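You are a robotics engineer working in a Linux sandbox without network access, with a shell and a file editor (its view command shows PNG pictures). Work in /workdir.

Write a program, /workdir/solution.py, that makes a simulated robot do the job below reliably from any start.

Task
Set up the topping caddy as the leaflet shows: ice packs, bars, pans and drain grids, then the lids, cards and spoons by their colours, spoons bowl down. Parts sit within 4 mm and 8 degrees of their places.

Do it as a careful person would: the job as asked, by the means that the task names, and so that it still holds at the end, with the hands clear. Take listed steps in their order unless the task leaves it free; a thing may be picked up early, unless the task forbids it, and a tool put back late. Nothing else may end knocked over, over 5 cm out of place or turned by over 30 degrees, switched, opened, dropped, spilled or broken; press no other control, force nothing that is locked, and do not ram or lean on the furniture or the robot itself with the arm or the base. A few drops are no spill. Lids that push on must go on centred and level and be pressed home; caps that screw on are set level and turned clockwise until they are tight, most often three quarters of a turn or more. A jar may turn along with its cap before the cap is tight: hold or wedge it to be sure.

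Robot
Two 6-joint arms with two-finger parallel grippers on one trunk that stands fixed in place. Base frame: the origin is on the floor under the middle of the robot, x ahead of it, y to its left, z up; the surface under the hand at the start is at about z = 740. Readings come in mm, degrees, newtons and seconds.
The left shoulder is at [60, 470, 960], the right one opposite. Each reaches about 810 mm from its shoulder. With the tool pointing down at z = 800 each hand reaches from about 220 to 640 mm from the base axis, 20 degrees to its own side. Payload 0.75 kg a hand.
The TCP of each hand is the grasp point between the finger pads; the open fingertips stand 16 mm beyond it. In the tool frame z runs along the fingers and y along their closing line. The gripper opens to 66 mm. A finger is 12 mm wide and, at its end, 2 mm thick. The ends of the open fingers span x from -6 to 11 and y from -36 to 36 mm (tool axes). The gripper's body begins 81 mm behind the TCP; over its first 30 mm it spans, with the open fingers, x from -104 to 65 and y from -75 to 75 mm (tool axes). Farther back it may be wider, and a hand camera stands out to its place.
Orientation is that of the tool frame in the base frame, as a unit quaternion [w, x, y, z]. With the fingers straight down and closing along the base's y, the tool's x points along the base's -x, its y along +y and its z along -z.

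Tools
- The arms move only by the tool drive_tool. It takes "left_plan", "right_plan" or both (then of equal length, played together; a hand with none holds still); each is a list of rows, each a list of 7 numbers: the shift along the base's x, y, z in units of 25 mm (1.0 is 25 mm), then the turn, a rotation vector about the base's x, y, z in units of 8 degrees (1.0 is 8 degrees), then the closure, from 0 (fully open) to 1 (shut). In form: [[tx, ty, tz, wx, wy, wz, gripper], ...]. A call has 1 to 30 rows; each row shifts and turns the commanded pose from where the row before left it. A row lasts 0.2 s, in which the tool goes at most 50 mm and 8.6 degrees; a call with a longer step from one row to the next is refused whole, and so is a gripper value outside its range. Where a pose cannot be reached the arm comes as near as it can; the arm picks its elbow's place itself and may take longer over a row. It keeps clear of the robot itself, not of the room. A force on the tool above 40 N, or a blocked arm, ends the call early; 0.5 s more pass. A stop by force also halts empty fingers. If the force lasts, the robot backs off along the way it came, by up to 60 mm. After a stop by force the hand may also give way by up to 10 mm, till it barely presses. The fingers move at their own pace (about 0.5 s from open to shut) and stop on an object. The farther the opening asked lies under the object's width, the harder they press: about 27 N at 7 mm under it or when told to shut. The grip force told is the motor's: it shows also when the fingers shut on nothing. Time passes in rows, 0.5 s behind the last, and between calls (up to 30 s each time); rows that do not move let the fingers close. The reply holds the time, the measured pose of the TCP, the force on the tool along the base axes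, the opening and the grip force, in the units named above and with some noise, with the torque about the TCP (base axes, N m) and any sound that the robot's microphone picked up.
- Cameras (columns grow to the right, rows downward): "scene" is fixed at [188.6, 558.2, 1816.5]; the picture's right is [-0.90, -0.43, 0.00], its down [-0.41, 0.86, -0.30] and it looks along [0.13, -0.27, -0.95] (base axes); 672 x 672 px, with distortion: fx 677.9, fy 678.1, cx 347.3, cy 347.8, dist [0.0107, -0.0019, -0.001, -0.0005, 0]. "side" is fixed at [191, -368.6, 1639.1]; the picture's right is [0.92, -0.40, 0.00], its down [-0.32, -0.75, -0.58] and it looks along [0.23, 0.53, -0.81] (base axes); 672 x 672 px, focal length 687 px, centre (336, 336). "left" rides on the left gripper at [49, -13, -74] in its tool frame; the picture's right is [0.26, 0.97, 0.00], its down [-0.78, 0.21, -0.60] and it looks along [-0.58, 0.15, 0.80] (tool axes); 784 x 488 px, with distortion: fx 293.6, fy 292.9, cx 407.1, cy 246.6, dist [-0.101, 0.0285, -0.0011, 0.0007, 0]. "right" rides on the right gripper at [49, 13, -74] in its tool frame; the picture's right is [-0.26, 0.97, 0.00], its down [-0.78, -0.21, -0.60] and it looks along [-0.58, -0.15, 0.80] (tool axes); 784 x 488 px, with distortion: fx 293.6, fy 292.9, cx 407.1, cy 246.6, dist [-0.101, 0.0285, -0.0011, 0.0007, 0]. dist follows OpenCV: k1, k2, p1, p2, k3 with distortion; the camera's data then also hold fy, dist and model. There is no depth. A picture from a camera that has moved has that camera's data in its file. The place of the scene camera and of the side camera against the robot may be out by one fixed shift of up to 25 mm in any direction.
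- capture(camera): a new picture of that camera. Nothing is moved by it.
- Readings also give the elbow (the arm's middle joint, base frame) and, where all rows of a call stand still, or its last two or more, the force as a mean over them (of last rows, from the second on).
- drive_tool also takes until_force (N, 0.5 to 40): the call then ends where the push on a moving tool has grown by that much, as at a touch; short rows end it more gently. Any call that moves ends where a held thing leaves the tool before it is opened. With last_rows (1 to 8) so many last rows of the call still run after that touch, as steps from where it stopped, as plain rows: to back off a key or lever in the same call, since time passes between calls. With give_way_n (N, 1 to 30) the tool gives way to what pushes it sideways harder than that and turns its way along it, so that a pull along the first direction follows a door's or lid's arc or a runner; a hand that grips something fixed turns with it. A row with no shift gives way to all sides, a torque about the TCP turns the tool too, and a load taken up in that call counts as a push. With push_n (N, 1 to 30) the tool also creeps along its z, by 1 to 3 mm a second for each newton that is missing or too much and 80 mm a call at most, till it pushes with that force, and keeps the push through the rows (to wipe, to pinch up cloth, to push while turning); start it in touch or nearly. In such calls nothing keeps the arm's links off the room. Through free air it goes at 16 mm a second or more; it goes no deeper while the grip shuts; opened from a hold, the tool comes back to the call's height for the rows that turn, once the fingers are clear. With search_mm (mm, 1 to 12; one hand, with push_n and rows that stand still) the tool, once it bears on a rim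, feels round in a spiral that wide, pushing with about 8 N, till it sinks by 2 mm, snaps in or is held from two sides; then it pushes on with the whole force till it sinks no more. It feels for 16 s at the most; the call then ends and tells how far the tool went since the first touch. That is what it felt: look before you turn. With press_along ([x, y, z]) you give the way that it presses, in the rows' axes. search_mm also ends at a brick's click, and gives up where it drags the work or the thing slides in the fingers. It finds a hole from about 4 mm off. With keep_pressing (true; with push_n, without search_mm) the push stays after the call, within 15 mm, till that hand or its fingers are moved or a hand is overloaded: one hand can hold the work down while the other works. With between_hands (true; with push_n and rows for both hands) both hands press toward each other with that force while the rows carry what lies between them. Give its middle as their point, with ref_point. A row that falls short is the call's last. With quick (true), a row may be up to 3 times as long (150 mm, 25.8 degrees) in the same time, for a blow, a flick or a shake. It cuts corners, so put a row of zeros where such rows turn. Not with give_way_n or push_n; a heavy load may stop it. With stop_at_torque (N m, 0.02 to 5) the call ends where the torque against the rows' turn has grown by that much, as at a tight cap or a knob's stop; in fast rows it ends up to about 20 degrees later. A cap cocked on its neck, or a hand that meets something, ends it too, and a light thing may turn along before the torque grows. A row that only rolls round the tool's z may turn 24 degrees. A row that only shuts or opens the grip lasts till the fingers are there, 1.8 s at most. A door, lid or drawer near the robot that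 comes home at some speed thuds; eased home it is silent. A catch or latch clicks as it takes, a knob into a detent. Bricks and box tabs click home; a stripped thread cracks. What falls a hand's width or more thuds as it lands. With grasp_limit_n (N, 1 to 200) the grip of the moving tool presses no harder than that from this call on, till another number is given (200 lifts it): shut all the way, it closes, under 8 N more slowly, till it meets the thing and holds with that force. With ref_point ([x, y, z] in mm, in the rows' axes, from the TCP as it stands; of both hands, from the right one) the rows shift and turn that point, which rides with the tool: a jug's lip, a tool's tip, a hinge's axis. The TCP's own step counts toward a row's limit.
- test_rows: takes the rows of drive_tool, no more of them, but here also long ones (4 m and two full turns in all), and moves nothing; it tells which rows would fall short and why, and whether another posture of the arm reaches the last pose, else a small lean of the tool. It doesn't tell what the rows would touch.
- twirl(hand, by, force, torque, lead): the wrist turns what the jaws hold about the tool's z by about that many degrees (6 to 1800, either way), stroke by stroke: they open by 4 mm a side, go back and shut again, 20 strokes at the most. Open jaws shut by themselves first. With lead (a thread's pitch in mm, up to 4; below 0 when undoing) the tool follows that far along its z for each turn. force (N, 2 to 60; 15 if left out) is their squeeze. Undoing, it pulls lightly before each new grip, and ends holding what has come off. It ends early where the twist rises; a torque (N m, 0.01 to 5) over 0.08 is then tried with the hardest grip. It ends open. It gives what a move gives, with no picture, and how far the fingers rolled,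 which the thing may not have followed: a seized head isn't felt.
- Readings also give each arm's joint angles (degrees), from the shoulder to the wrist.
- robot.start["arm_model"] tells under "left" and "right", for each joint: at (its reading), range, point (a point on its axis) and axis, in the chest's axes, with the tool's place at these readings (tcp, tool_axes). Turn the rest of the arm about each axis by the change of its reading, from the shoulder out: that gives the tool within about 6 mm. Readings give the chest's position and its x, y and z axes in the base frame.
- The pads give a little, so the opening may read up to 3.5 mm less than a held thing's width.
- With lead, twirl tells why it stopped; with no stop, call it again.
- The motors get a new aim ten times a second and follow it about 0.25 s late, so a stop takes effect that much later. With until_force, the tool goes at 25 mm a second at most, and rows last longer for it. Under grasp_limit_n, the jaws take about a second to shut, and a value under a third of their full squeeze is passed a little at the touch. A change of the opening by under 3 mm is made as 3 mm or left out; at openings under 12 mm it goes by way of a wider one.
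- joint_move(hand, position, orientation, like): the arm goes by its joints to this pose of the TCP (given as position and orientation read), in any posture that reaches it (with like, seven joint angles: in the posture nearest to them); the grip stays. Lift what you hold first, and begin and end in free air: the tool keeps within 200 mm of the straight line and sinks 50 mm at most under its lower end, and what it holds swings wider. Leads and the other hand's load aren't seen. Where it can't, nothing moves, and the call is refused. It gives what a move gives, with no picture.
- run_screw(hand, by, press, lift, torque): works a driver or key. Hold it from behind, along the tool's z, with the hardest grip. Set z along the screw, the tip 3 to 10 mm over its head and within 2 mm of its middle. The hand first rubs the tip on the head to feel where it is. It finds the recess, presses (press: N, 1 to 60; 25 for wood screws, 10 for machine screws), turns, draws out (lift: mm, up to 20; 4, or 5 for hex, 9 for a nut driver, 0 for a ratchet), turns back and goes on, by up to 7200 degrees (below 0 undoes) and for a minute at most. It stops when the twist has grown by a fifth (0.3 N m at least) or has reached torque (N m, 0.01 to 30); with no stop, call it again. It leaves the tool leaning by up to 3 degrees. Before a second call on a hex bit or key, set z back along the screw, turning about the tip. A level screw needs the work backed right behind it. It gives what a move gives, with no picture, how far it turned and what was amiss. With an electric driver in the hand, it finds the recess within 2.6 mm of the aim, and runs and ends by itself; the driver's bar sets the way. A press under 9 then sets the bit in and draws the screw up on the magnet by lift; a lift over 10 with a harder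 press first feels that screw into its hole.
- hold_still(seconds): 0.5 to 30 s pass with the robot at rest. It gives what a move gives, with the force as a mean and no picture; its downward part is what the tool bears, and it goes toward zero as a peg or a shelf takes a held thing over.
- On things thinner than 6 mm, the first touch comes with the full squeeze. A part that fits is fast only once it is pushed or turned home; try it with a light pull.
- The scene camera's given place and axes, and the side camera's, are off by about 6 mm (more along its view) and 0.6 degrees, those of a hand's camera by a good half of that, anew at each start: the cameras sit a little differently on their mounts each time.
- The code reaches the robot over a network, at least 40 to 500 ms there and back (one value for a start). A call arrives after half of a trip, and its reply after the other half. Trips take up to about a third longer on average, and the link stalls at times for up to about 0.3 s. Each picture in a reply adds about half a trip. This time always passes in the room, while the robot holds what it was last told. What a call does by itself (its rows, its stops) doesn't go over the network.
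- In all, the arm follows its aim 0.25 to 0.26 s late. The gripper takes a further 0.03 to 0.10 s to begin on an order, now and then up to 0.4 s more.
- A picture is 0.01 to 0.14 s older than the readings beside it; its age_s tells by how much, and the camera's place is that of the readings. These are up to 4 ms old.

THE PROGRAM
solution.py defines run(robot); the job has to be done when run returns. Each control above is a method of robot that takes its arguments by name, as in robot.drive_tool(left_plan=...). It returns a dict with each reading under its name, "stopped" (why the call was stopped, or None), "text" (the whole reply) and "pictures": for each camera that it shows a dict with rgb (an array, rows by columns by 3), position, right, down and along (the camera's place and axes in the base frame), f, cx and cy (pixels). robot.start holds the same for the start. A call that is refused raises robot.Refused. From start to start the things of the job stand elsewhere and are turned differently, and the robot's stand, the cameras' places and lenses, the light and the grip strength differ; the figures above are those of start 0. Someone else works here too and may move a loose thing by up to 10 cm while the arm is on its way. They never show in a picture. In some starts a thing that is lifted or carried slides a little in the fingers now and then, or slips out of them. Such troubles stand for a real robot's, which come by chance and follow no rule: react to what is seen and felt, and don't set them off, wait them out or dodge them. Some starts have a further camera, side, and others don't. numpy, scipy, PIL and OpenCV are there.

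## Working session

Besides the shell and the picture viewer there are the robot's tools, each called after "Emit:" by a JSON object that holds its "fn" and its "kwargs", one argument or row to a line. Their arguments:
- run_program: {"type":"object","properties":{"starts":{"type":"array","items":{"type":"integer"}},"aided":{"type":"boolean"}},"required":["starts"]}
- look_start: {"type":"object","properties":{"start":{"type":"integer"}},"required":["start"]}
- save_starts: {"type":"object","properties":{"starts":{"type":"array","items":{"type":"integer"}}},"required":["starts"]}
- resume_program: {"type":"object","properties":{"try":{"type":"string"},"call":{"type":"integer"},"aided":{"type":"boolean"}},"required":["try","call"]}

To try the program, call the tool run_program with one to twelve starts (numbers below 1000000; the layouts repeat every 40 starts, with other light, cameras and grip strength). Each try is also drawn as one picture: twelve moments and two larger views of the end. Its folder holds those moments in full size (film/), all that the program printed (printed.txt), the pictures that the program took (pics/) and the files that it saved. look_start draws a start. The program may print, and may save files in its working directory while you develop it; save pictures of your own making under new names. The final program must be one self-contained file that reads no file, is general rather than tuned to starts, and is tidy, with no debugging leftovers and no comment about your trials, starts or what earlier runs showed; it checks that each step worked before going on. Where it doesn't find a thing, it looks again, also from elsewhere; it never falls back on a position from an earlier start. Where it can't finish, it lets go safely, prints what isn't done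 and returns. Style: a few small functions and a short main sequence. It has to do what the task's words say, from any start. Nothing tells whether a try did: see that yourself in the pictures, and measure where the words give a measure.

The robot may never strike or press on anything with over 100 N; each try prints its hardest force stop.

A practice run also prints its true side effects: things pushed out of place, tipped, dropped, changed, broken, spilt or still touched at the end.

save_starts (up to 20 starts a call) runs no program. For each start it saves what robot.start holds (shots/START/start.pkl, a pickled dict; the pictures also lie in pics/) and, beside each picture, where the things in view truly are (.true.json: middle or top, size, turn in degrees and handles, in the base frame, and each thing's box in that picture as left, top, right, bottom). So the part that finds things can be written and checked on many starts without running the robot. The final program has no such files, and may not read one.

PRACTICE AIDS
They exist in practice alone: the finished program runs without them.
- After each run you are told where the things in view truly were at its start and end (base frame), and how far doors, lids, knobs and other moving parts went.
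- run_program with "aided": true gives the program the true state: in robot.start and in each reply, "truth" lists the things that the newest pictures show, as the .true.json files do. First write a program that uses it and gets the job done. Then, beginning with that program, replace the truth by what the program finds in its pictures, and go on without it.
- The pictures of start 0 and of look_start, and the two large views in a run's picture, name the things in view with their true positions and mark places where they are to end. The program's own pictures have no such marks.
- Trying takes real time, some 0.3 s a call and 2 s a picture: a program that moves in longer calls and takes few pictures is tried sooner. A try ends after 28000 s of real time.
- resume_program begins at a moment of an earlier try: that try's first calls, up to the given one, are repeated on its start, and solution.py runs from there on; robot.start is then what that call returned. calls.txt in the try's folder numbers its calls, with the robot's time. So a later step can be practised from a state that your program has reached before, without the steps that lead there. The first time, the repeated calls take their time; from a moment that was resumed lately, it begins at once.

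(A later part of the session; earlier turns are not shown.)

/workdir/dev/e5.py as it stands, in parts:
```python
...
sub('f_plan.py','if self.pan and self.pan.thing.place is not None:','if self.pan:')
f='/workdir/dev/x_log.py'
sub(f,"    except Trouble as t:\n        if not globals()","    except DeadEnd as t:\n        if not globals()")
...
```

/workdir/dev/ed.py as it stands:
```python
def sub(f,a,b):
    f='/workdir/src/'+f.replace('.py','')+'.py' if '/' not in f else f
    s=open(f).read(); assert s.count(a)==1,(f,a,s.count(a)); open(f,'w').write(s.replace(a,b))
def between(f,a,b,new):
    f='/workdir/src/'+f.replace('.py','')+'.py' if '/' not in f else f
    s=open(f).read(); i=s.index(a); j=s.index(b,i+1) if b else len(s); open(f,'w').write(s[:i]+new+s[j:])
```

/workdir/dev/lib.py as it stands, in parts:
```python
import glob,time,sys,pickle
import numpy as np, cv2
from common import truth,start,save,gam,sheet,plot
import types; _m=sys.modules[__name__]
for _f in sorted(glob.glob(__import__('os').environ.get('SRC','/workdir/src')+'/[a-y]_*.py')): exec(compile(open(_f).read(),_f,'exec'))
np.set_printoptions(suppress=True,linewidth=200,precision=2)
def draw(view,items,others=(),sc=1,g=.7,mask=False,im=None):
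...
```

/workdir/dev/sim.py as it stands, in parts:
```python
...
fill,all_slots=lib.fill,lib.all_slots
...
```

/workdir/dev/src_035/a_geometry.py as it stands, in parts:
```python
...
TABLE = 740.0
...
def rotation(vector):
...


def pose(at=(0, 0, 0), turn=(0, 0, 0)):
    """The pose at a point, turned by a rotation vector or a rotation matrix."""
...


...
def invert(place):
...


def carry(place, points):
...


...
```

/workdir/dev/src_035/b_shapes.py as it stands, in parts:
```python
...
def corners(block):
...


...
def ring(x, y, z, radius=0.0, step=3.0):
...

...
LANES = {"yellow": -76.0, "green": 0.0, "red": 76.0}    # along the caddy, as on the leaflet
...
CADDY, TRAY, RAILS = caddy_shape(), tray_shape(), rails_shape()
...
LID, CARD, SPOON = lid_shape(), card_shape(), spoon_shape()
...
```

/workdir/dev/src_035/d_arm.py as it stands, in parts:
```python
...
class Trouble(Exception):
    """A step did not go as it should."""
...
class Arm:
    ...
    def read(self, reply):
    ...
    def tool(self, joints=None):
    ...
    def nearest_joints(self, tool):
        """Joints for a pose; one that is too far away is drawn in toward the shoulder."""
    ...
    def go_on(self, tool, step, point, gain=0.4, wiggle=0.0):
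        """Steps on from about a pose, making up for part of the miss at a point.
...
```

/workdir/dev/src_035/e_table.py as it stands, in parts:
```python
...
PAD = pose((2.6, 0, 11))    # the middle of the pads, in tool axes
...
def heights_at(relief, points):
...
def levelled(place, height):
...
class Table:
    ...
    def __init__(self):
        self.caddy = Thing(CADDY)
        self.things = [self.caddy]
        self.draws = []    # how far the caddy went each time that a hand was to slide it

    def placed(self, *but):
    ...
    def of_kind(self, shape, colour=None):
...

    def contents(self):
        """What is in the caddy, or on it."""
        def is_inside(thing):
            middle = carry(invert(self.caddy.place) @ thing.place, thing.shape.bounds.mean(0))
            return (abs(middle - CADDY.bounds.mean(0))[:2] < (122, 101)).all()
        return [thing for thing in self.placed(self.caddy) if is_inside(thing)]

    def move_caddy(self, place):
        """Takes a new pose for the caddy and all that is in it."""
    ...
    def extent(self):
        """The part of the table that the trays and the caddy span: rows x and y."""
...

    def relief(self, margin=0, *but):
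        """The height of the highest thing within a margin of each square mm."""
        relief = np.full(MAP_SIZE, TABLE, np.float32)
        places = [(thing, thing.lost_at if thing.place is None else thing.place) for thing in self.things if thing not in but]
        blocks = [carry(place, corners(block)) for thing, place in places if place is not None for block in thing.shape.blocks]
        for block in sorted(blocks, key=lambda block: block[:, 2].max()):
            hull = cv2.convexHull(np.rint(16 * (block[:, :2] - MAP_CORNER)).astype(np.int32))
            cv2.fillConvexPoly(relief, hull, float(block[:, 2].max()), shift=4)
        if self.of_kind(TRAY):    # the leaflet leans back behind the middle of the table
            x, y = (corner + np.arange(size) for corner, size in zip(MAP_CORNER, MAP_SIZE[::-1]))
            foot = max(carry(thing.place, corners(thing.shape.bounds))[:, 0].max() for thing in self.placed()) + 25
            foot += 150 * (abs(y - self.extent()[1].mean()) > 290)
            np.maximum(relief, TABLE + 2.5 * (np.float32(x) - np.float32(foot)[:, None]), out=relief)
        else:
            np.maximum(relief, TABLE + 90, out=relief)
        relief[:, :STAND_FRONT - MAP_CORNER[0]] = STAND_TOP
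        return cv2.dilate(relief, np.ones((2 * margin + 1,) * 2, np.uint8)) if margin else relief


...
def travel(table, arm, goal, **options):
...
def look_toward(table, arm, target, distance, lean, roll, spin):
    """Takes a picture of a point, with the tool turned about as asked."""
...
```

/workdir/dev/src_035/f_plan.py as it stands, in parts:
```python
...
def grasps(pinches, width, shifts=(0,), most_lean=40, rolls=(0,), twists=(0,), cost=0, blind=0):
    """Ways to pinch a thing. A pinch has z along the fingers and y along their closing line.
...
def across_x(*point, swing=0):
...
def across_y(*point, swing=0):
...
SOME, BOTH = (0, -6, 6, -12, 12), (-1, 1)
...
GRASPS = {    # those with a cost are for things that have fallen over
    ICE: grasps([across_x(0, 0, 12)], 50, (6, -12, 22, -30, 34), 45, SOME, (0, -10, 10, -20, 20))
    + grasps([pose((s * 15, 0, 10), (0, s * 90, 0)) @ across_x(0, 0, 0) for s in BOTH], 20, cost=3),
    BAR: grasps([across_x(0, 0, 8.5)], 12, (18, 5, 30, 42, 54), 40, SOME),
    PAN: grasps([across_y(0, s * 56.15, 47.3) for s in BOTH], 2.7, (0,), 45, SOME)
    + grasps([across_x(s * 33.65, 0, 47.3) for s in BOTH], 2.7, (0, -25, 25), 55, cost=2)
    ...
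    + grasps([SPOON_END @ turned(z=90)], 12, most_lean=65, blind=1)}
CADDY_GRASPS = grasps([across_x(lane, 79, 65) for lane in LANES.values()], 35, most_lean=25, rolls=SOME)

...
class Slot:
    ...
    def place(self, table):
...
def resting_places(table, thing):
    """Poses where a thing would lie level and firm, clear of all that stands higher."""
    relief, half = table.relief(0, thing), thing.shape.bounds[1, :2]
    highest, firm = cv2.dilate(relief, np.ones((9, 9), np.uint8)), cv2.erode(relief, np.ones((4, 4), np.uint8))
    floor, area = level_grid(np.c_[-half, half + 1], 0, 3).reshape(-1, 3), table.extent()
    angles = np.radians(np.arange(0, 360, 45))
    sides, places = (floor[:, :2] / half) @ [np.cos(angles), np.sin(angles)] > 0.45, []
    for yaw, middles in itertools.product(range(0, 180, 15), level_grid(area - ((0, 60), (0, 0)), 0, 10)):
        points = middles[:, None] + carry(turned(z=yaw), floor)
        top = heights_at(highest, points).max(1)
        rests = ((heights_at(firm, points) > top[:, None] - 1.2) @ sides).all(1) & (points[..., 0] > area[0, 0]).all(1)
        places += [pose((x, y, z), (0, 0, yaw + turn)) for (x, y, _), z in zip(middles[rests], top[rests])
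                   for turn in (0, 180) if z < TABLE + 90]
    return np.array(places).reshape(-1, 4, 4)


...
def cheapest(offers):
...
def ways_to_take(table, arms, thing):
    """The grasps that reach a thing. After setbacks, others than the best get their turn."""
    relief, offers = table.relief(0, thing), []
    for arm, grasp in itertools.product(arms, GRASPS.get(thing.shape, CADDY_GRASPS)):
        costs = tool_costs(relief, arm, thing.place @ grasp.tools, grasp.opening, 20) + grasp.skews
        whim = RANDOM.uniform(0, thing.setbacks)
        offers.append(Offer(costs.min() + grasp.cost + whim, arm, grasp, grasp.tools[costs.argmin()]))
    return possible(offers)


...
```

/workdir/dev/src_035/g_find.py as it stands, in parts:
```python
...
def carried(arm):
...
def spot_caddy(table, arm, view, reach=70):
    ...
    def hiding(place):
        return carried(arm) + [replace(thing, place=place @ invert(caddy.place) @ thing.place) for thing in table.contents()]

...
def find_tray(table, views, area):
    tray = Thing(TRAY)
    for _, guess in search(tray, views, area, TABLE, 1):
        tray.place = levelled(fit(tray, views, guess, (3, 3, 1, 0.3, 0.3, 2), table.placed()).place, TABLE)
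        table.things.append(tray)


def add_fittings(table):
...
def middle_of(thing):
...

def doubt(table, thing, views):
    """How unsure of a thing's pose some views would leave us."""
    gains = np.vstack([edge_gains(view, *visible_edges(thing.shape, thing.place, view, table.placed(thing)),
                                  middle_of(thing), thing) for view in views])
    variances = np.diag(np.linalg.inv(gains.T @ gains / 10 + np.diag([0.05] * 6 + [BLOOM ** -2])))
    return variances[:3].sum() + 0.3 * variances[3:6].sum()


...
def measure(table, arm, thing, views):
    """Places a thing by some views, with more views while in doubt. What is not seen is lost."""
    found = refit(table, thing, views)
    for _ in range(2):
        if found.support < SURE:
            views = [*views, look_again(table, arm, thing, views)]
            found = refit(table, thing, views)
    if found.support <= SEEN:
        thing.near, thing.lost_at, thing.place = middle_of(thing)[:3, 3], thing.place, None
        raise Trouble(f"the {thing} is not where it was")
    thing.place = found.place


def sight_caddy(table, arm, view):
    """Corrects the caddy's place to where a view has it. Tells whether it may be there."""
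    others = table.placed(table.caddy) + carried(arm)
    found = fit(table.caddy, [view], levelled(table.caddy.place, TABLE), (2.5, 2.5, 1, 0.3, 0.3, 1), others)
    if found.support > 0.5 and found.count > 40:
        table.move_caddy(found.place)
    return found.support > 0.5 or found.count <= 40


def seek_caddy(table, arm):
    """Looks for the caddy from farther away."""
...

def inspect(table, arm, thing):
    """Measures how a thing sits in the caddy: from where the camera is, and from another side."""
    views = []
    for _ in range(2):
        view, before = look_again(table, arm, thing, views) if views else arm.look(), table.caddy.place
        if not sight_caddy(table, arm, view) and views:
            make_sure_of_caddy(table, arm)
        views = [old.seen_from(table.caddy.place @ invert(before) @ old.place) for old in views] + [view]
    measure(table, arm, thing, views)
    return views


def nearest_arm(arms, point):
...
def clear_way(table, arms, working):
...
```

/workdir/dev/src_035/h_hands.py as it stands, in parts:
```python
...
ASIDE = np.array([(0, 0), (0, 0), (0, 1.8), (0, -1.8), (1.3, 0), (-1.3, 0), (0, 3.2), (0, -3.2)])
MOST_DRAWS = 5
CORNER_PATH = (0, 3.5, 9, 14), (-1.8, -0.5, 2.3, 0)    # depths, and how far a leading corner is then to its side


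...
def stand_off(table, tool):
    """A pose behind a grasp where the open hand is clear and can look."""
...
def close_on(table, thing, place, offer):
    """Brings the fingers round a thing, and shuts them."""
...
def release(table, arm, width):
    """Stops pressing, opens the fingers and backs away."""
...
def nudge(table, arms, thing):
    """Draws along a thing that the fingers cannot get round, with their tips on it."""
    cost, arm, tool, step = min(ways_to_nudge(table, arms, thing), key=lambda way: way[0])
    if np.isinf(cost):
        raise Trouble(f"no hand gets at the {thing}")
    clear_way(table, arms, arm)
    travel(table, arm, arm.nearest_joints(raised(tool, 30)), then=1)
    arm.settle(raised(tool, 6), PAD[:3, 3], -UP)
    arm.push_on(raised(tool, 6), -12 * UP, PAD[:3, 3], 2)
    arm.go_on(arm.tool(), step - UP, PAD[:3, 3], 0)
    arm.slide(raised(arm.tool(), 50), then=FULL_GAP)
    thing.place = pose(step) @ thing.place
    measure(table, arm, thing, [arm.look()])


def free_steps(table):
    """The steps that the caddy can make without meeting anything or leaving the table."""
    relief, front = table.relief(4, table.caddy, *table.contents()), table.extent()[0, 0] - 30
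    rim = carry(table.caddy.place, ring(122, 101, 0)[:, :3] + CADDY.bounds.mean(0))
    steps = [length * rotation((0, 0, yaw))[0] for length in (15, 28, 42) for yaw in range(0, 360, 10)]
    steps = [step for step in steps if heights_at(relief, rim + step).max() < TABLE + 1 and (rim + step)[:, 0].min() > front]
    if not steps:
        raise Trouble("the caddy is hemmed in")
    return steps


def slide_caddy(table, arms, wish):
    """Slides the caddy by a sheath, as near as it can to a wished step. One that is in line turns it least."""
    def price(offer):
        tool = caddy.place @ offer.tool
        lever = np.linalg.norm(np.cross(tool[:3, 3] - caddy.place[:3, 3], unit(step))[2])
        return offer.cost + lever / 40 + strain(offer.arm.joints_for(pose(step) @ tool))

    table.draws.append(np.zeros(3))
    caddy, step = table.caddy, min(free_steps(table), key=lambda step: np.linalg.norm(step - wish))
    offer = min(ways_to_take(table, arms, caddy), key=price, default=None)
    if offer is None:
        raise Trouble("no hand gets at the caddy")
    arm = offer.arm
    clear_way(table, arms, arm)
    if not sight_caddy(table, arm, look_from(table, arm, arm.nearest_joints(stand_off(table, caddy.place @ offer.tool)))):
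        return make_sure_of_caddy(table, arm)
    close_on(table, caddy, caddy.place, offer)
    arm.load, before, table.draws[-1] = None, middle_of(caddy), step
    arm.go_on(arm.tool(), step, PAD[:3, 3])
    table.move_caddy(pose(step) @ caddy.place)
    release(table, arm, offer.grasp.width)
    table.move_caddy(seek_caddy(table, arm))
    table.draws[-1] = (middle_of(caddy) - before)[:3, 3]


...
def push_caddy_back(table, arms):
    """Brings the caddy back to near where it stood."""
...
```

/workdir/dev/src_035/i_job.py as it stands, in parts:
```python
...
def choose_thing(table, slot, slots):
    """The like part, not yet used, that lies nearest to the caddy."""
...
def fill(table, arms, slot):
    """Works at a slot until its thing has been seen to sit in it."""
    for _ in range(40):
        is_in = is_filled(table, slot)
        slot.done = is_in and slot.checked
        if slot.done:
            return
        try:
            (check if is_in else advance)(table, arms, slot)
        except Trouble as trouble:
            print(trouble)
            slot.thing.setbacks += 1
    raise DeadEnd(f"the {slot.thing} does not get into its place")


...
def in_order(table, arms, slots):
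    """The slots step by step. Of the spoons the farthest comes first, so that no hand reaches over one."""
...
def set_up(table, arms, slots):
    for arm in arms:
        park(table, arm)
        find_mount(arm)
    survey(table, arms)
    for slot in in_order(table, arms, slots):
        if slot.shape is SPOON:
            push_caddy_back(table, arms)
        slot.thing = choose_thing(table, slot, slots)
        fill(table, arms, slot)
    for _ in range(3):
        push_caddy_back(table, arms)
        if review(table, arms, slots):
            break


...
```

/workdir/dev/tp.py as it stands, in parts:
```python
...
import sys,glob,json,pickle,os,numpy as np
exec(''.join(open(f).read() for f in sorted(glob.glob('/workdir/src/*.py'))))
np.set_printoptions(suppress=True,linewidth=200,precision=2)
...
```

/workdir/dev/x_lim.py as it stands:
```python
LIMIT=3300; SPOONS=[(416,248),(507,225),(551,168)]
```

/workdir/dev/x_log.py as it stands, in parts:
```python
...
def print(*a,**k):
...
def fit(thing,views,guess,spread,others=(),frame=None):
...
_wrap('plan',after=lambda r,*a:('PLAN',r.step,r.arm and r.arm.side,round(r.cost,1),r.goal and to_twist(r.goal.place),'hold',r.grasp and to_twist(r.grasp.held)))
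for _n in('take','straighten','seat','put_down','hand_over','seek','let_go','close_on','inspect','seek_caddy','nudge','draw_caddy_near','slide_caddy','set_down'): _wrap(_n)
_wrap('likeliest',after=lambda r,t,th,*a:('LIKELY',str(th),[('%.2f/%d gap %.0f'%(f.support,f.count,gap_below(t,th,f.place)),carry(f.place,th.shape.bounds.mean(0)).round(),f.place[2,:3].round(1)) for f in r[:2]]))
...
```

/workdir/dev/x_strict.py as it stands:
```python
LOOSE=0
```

```bash
cd /workdir; grep -h "fit#.* tray " runs/036_start2003/log.txt runs/033_start106*/log.txt | cut -c1-150 | head -5; grep -n "extent\|move_caddy\|contents" dev/sim.py dev/worlds.py dev/x_log.py dev/lib.py | cut -c1-200; cat > /tmp/e2.py <<'E'
import sys,re; sys.path.insert(0,'/workdir/dev')
from ed import *
between('e_table','    def contents(self):','    def relief(','''    def contents(self, base):
        """What is in the caddy or a tray, or on it."""
        def is_inside(thing):
            middle = carry(invert(base.place) @ thing.place, thing.shape.bounds.mean(0))
            return ((base.shape.bounds[0] < middle) & (middle < base.shape.bounds[1]))[:2].all()
        return [thing for thing in self.placed(base) if is_inside(thing)]

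    def move(self, base, place):
        """Takes a new pose for the caddy or a tray, and all that is in it."""
        change = place @ invert(base.place)
        for thing in self.contents(base):
            thing.place = change @ thing.place
        base.place = place

    def take_extent(self):
        points = np.vstack([carry(thing.place, corners(thing.shape.bounds))
                            for thing in self.placed() if thing.shape in (TRAY, CADDY)])
        self.extent = np.array([points.min(0), points.max(0)]).T[:2]

''')
sub('e_table','''        self.draws = []    # how far''','''        self.extent = None    # what the trays and the caddy span at first: rows x and y
        self.draws = []       # how far''')
sub('e_table','''            foot = max(carry(thing.place, corners(thing.shape.bounds))[:, 0].max() for thing in self.placed()) + 25
            foot += 150 * (abs(y - self.extent()[1].mean()) > 290)''','''            farthest = max(carry(thing.place, corners(thing.shape.bounds))[:, 0].max() for thing in self.placed())
            foot = max(farthest, self.extent[0, 1]) + 25 + 150 * (abs(y - self.extent[1].mean()) > 290)''')
import glob
for f in glob.glob('/workdir/src/*.py'):
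    s=open(f).read()
    s=s.replace('table.extent()','table.extent').replace('table.move_caddy(','table.move(table.caddy, ').replace('table.contents()','table.contents(table.caddy)')
    open(f,'w').write(s)
sub('g_find','''        table.things.append(tray)
''','''        table.things.append(tray)
    table.take_extent()
''')
sub('g_find','''        return carried(arm) + [replace(thing, place=place @ invert(caddy.place) @ thing.place) for thing in table.contents(table.caddy)]''',
'''        inside = table.contents(caddy)
        return carried(arm) + [replace(thing, place=place @ invert(caddy.place) @ thing.place) for thing in inside]''')
sub('f_plan','''CADDY_GRASPS = grasps([across_x(lane, 79, 65) for lane in LANES.values()], 35, most_lean=25, rolls=SOME)''',
'''HANDLES = {    # to slide them by
    CADDY: grasps([across_x(lane, 79, 65) for lane in LANES.values()], 35, most_lean=25, rolls=SOME),
    TRAY: grasps([across_y(0, s * 162.5, 11) for s in BOTH], 5, most_lean=15)}''')
sub('f_plan','GRASPS.get(thing.shape, CADDY_GRASPS)','(GRASPS | HANDLES)[thing.shape]')
sub('g_find','''def inspect(table, arm, thing):''','''def sight_tray(table, arm, tray):
    """Corrects a tray's place by new views from both sides."""
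    views = [look_toward(table, arm, tray.place[:3, 3] - (60, 0, 0), 260, 5, 15 * side, 20 * side) for side in BOTH]
    found = fit(tray, views, tray.place, (3, 3, 1, 0.3, 0.3, 1), table.placed(tray))
    if found.support > 0.5:
        table.move(tray, levelled(found.place, TABLE))


def inspect(table, arm, thing):''')
sub('g_find','''        thing.near, thing.lost_at, thing.place = middle_of(thing)[:3, 3], thing.place, None
''','''        give_up_place(thing)
''')
sub('g_find','''def doubt(table, thing, views):''','''def give_up_place(thing):
    """Counts a thing as lost, so that it is sought anew."""
    thing.near, thing.lost_at, thing.place = middle_of(thing)[:3, 3], thing.place, None


def doubt(table, thing, views):''')
sub('h_hands','''    if np.isinf(cost):
        raise Trouble(f"no hand gets at the {thing}")''','''    if np.isinf(cost):
        give_up_place(thing)
        raise Trouble(f"no hand gets at the {thing}, if it lies as it seems")''')
between('h_hands','def free_steps(table):','def slide_caddy(','''def free_step(table, base, wish, overhang):
    """Of the steps that the caddy or a tray can make without meeting anything, the nearest to a wished one."""
    relief, front = table.relief(4, base, *table.contents(base)), table.extent[0, 0] - overhang
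    rim = carry(base.place, ring(*np.ptp(base.shape.bounds, axis=0)[:2] / 2, 0)[:, :3] + base.shape.bounds.mean(0))
    steps = [length * rotation((0, 0, yaw))[0] for length in (15, 28, 42) for yaw in range(0, 360, 10)]
    steps = [step for step in steps if heights_at(relief, rim + step).max() < TABLE + 1 and (rim + step)[:, 0].min() > front]
    if not steps:
        raise Trouble(f"the {base} is hemmed in")
    return min(steps, key=lambda step: np.linalg.norm(step - wish))


def drag(table, base, offer, step):
    """Slides the caddy or a tray that the fingers have shut on, and lets go."""
    offer.arm.load = None
    offer.arm.go_on(offer.arm.tool(), step, PAD[:3, 3])
    table.move(base, pose(step) @ base.place)
    release(table, offer.arm, offer.grasp.width)


def draw_tray_near(table, arms, card):
    """Draws a card's tray nearer if the fingers reach the card only aslant.

    Held so, it would jam in its holder and jolt the other cards out of theirs.
    """
    arm = nearest_arm(arms, card.place[:3, 3])
    trays = [tray for tray in table.of_kind(TRAY) if card in table.contents(tray)]
    if not trays or np.linalg.norm((card.place[:3, 3] - arm.shoulder)[:2]) < STRAIGHT_REACH:
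        return
    clear_way(table, arms, arm)
    tray = trays[0]
    sight_tray(table, arm, tray)
    step, offer = free_step(table, tray, (-42, 0, 0), 50), cheapest(ways_to_take(table, [arm], tray))
    if np.isinf(offer.cost):
        raise Trouble("no hand gets at the tray")
    travel(table, arm, arm.nearest_joints(stand_off(table, tray.place @ offer.tool)))
    close_on(table, tray, tray.place, offer)
    drag(table, tray, offer, step)
    sight_tray(table, arm, tray)


''')
sub('h_hands','min(free_steps(table), key=lambda step: np.linalg.norm(step - wish))','free_step(table, table.caddy, wish, 30)')
sub('h_hands','''    arm.load, before, table.draws[-1] = None, middle_of(caddy), step
    arm.go_on(arm.tool(), step, PAD[:3, 3])
    table.move(table.caddy, pose(step) @ caddy.place)
    release(table, arm, offer.grasp.width)
    table.move(table.caddy, seek_caddy(table, arm))''','''    before, table.draws[-1] = middle_of(caddy), step
    drag(table, caddy, offer, step)
    table.move(caddy, seek_caddy(table, arm))''')
sub('h_hands','MOST_DRAWS = 5\n','MOST_DRAWS = 5\nSTRAIGHT_REACH = 618    # from the shoulder: how far out the fingers still point about straight down\n')
sub('i_job','for _ in range(40):','for _ in range(60):')
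E
python /tmp/e2.py; python - <<'E'
import glob
exec(''.join(open(f).read() for f in sorted(glob.glob('/workdir/src/*.py'))))
print(CADDY.bounds,TRAY.bounds)
E
sed -n 40,80p dev/sim.py | cut -c1-260; grep -n "def world" -A14 dev/worlds.py | cut -c1-220
```

```text
  57  101 c38    fit#92 tray pic [27, 29, 31, 33, 35, 37] sup 0.60 n 1041 [-0.5  3.1 -0.3 -0.7 -0.2  0.7]
  75  135 c51    fit#123 tray pic [40, 42, 44, 46, 48, 50] sup 0.73 n 1226 [-1.7 -1.8 -0.1  0.  -0.2  0.4]
  98  101 c38    fit#92 tray pic [27, 29, 31, 33, 35, 37] sup 0.60 n 980 [-1.3  0.1 -0.5 -0.3  0.   0.2]
 128  134 c51    fit#123 tray pic [40, 42, 44, 46, 48, 50] sup 0.77 n 1284 [-1.2 -1.3 -0.2  0.1 -0.2 -0.3]
  82  104 c38    fit#92 tray pic [27, 29, 31, 33, 35, 37] sup 0.60 n 1080 [-1.2 -0.4 -0.7 -0.1 -0.2 -0.4]
[[-122. -108.    0.]
 [ 122.   94.   70.]] [[-140. -165.    0.]
 [ 140.  165.   12.]]
W={}; _co=lib.close_on
def co(T,th,pl,o):
    W[o.arm.side]=o.grasp.width-.7
    try: _co(T,th,pl,o)
    finally: W.clear()
lib.close_on=co
for f in [a[2:] for a in sys.argv if a[:2]=='-x']: exec(compile(open(f).read(),f,'exec'),lib.__dict__)
fill,all_slots=lib.fill,lib.all_slots
for st in [int(a) for a in sys.argv[1:] if a[0]!='-']:
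    T,arms=world(st,np.random.default_rng(st)); F=Fake(start(st)); F.bind(T,arms); getattr(lib,'_S',{}).update(table=T,arms=arms,cad=dict(centre=[0,0])); t0=time.time(); slots=all_slots(); out=[]; F.slot=''
    for a in arms: park(T,a)
    for sl in in_order(T,arms,slots):
        sl.thing=choose_thing(T,sl,slots); F.slot=str(sl.thing); n=F.n
        try: fill(T,arms,sl); out.append(str(F.n-n))
        except (Trouble,DeadEnd) as e:
            out.append('XX'); sl.thing.place=sl.place(T)
            for a in arms: a.load=None
    print(st,' '.join(out),'calls',F.n,'%.0fs'%(time.time()-t0),str(dict(F.warn))[:330],str(dict(SAID))[:200],flush=True); SAID.clear()
2:def world(s,rng=None):
3-    T=Table(); T.caddy.place=true_caddy(s); tr=truth(s); get=lambda n:[t for t in tr if n in t['name']]
4-    def P(t,z=None,turn=0): return pose((*t['centre'][:2],t['foot_top_z'][0] if z is None else z),(0,0,t['yaw']+turn))
5-    def add(sh,c,p): T.things.append(Thing(sh,c,p)); return p
6-    for t in get('ice'): add(ICE,'blue',P(t))
7-    for t in get('pan bar'): add(BAR,None,P(t,t['centre'][2]-6))
8-    pans=[add(PAN,None,P(t)) for t in get('topping pan')]
9-    y=add(LID,'yellow',P(get('yellow pan')[0])); g=add(LID,'green',P(get('green pan')[0])); add(LID,'red',y@invert(g)@y if abs(offset(y,g)[5])<2 else y@pose((-94,0,0)))
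10-    a=add(CARD,'yellow',P(get('cheese')[0])); b=add(CARD,'green',P(get('chives')[0])); c=add(CARD,'red',pose((a[:3,3]+b[:3,3])/2,a[:3,:3]))
11-    for p in(a,b,c): add(HOLDER,None,p)
12-    add(TRAY,None,levelled(c,740)@pose((0,-139,0)))
13-    y=add(SPOON,'yellow',P(get('yellow top')[0],747.5)); add(SPOON,'green',P(get('green top')[0],747.5)); add(SPOON,'red',y@pose((38,0,0)))
14-    tray=levelled(y,740)@turned(z=180)@pose((-75,-87.5,0)); add(TRAY,None,tray); add(RAILS,None,tray)
15-    for t in get('grid'): add(GRID,None,P(t,744 if t['tilt']<2 else 746))
16-    add(GRID,None,tray@pose((27,-85,4)))
```

```bash
cd /workdir; cat > /tmp/e3.py <<'E'
import sys,re; sys.path.insert(0,'/workdir/dev')
from ed import *
between('h_hands','def draw_tray_near(','def slide_caddy(','''def draw_tray_near(table, arms, tray):
    arm = nearest_arm(arms, tray.place[:3, 3])
    clear_way(table, arms, arm)
    sight_tray(table, arm, tray)
    step, offer = free_step(table, tray, (-42, 0, 0), 50), cheapest(ways_to_take(table, [arm], tray))
    if np.isinf(offer.cost):
        raise Trouble("no hand gets at the tray")
    travel(table, arm, arm.nearest_joints(stand_off(table, tray.place @ offer.tool)))
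    close_on(table, tray, tray.place, offer)
    drag(table, tray, offer, step)
    sight_tray(table, arm, tray)


def bring_cards_near(table, arms):
    """Draws the cards' tray nearer if the fingers reach them only aslant.

    Held so, a card would jam in its holder and jolt the others out of theirs.
    """
    def is_far(thing):
        return min(np.linalg.norm((thing.place[:3, 3] - arm.shoulder)[:2]) for arm in arms) > STRAIGHT_REACH

    for tray in table.of_kind(TRAY) * 3:
        try:
            if any(thing.shape is CARD and is_far(thing) for thing in table.contents(tray)):
                return draw_tray_near(table, arms, tray)
        except Trouble as trouble:
            print(trouble)


''')
sub('i_job','''    for slot in in_order(table, arms, slots):
        if slot.shape is SPOON:
            push_caddy_back(table, arms)
        slot.thing = choose_thing(table, slot, slots)
        fill(table, arms, slot)
''','''    for shape, step in itertools.groupby(in_order(table, arms, slots), lambda slot: slot.shape):
        if shape is CARD:
            bring_cards_near(table, arms)
        for slot in step:
            if shape is SPOON:
                push_caddy_back(table, arms)
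            slot.thing = choose_thing(table, slot, slots)
            fill(table, arms, slot)
''')
E
python /tmp/e3.py; sed -n 17,22p dev/worlds.py | cut -c1-200
sed -i 's/^    add(GRID,None,tray@pose((27,-85,4)))/&; T.take_extent()/' dev/worlds.py
sed -i "s/^        sl.thing=choose_thing(T,sl,slots); F.slot=str(sl.thing); n=F.n/&\n        if sl.shape is CARD and sl.colour=='yellow': p=sl.thing.place[:3,3].copy(); bring_cards_near(T,arms); out.append(str((sl.thing.place[:3,3]-p).round()))/" dev/sim.py
sed -i "s/'slide_caddy','set_down')/'slide_caddy','set_down','draw_tray_near','sight_tray')/" dev/x_log.py
python dev/build.py x_log.py x_strict.py x_guard.py x_lim.py; cd dev; nproc; for s in 19 8 31 4; do (timeout 280 python sim.py $s 2>&1 | tail -3 | cut -c1-600) & done; wait
```

```text
    r=R(); r.start=start(s); arms=[Arm(r,h) for h in('left','right')]
    if rng is not None:
        for a in arms: a.error=rng.normal(size=6)*[1,.2,.2,3,1.3,2.5]
    return T,arms
2494 lines
2
31 40 41 37 37 20 20 21 20 20 39 18 18 18 [-42.   0.   0.] 33 19 20 46 36 36 calls 541 137s {'touch green spoon hand_over/close_on -5': 2, 'touch green spoon hand_over/close_on -10': 1} {}
4 40 41 37 44 20 20 20 20 39 39 18 18 18 [-42.   0.   0.] 33 20 19 35 35 35 calls 553 144s {'touch blue ice pack take/look_from -5': 2, 'touch bar nudge -5': 2, 'touch bar nudge -10': 1} {}
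19 40 41 37 37 20 22 20 21 39 39 18 18 18 [-42.   0.   0.] 44 19 20 35 35 35 calls 560 147s {} {}
8 40 45 37 37 20 20 22 39 40 40 18 18 18 [-42.   0.   0.] 33 20 19 48 37 37 calls 590 150s {'touch drain grid take/close_on -5': 2, 'touch red spoon hand_over/close_on -10': 2, 'touch red spoon hand_over/close_on -15': 2} {}
```

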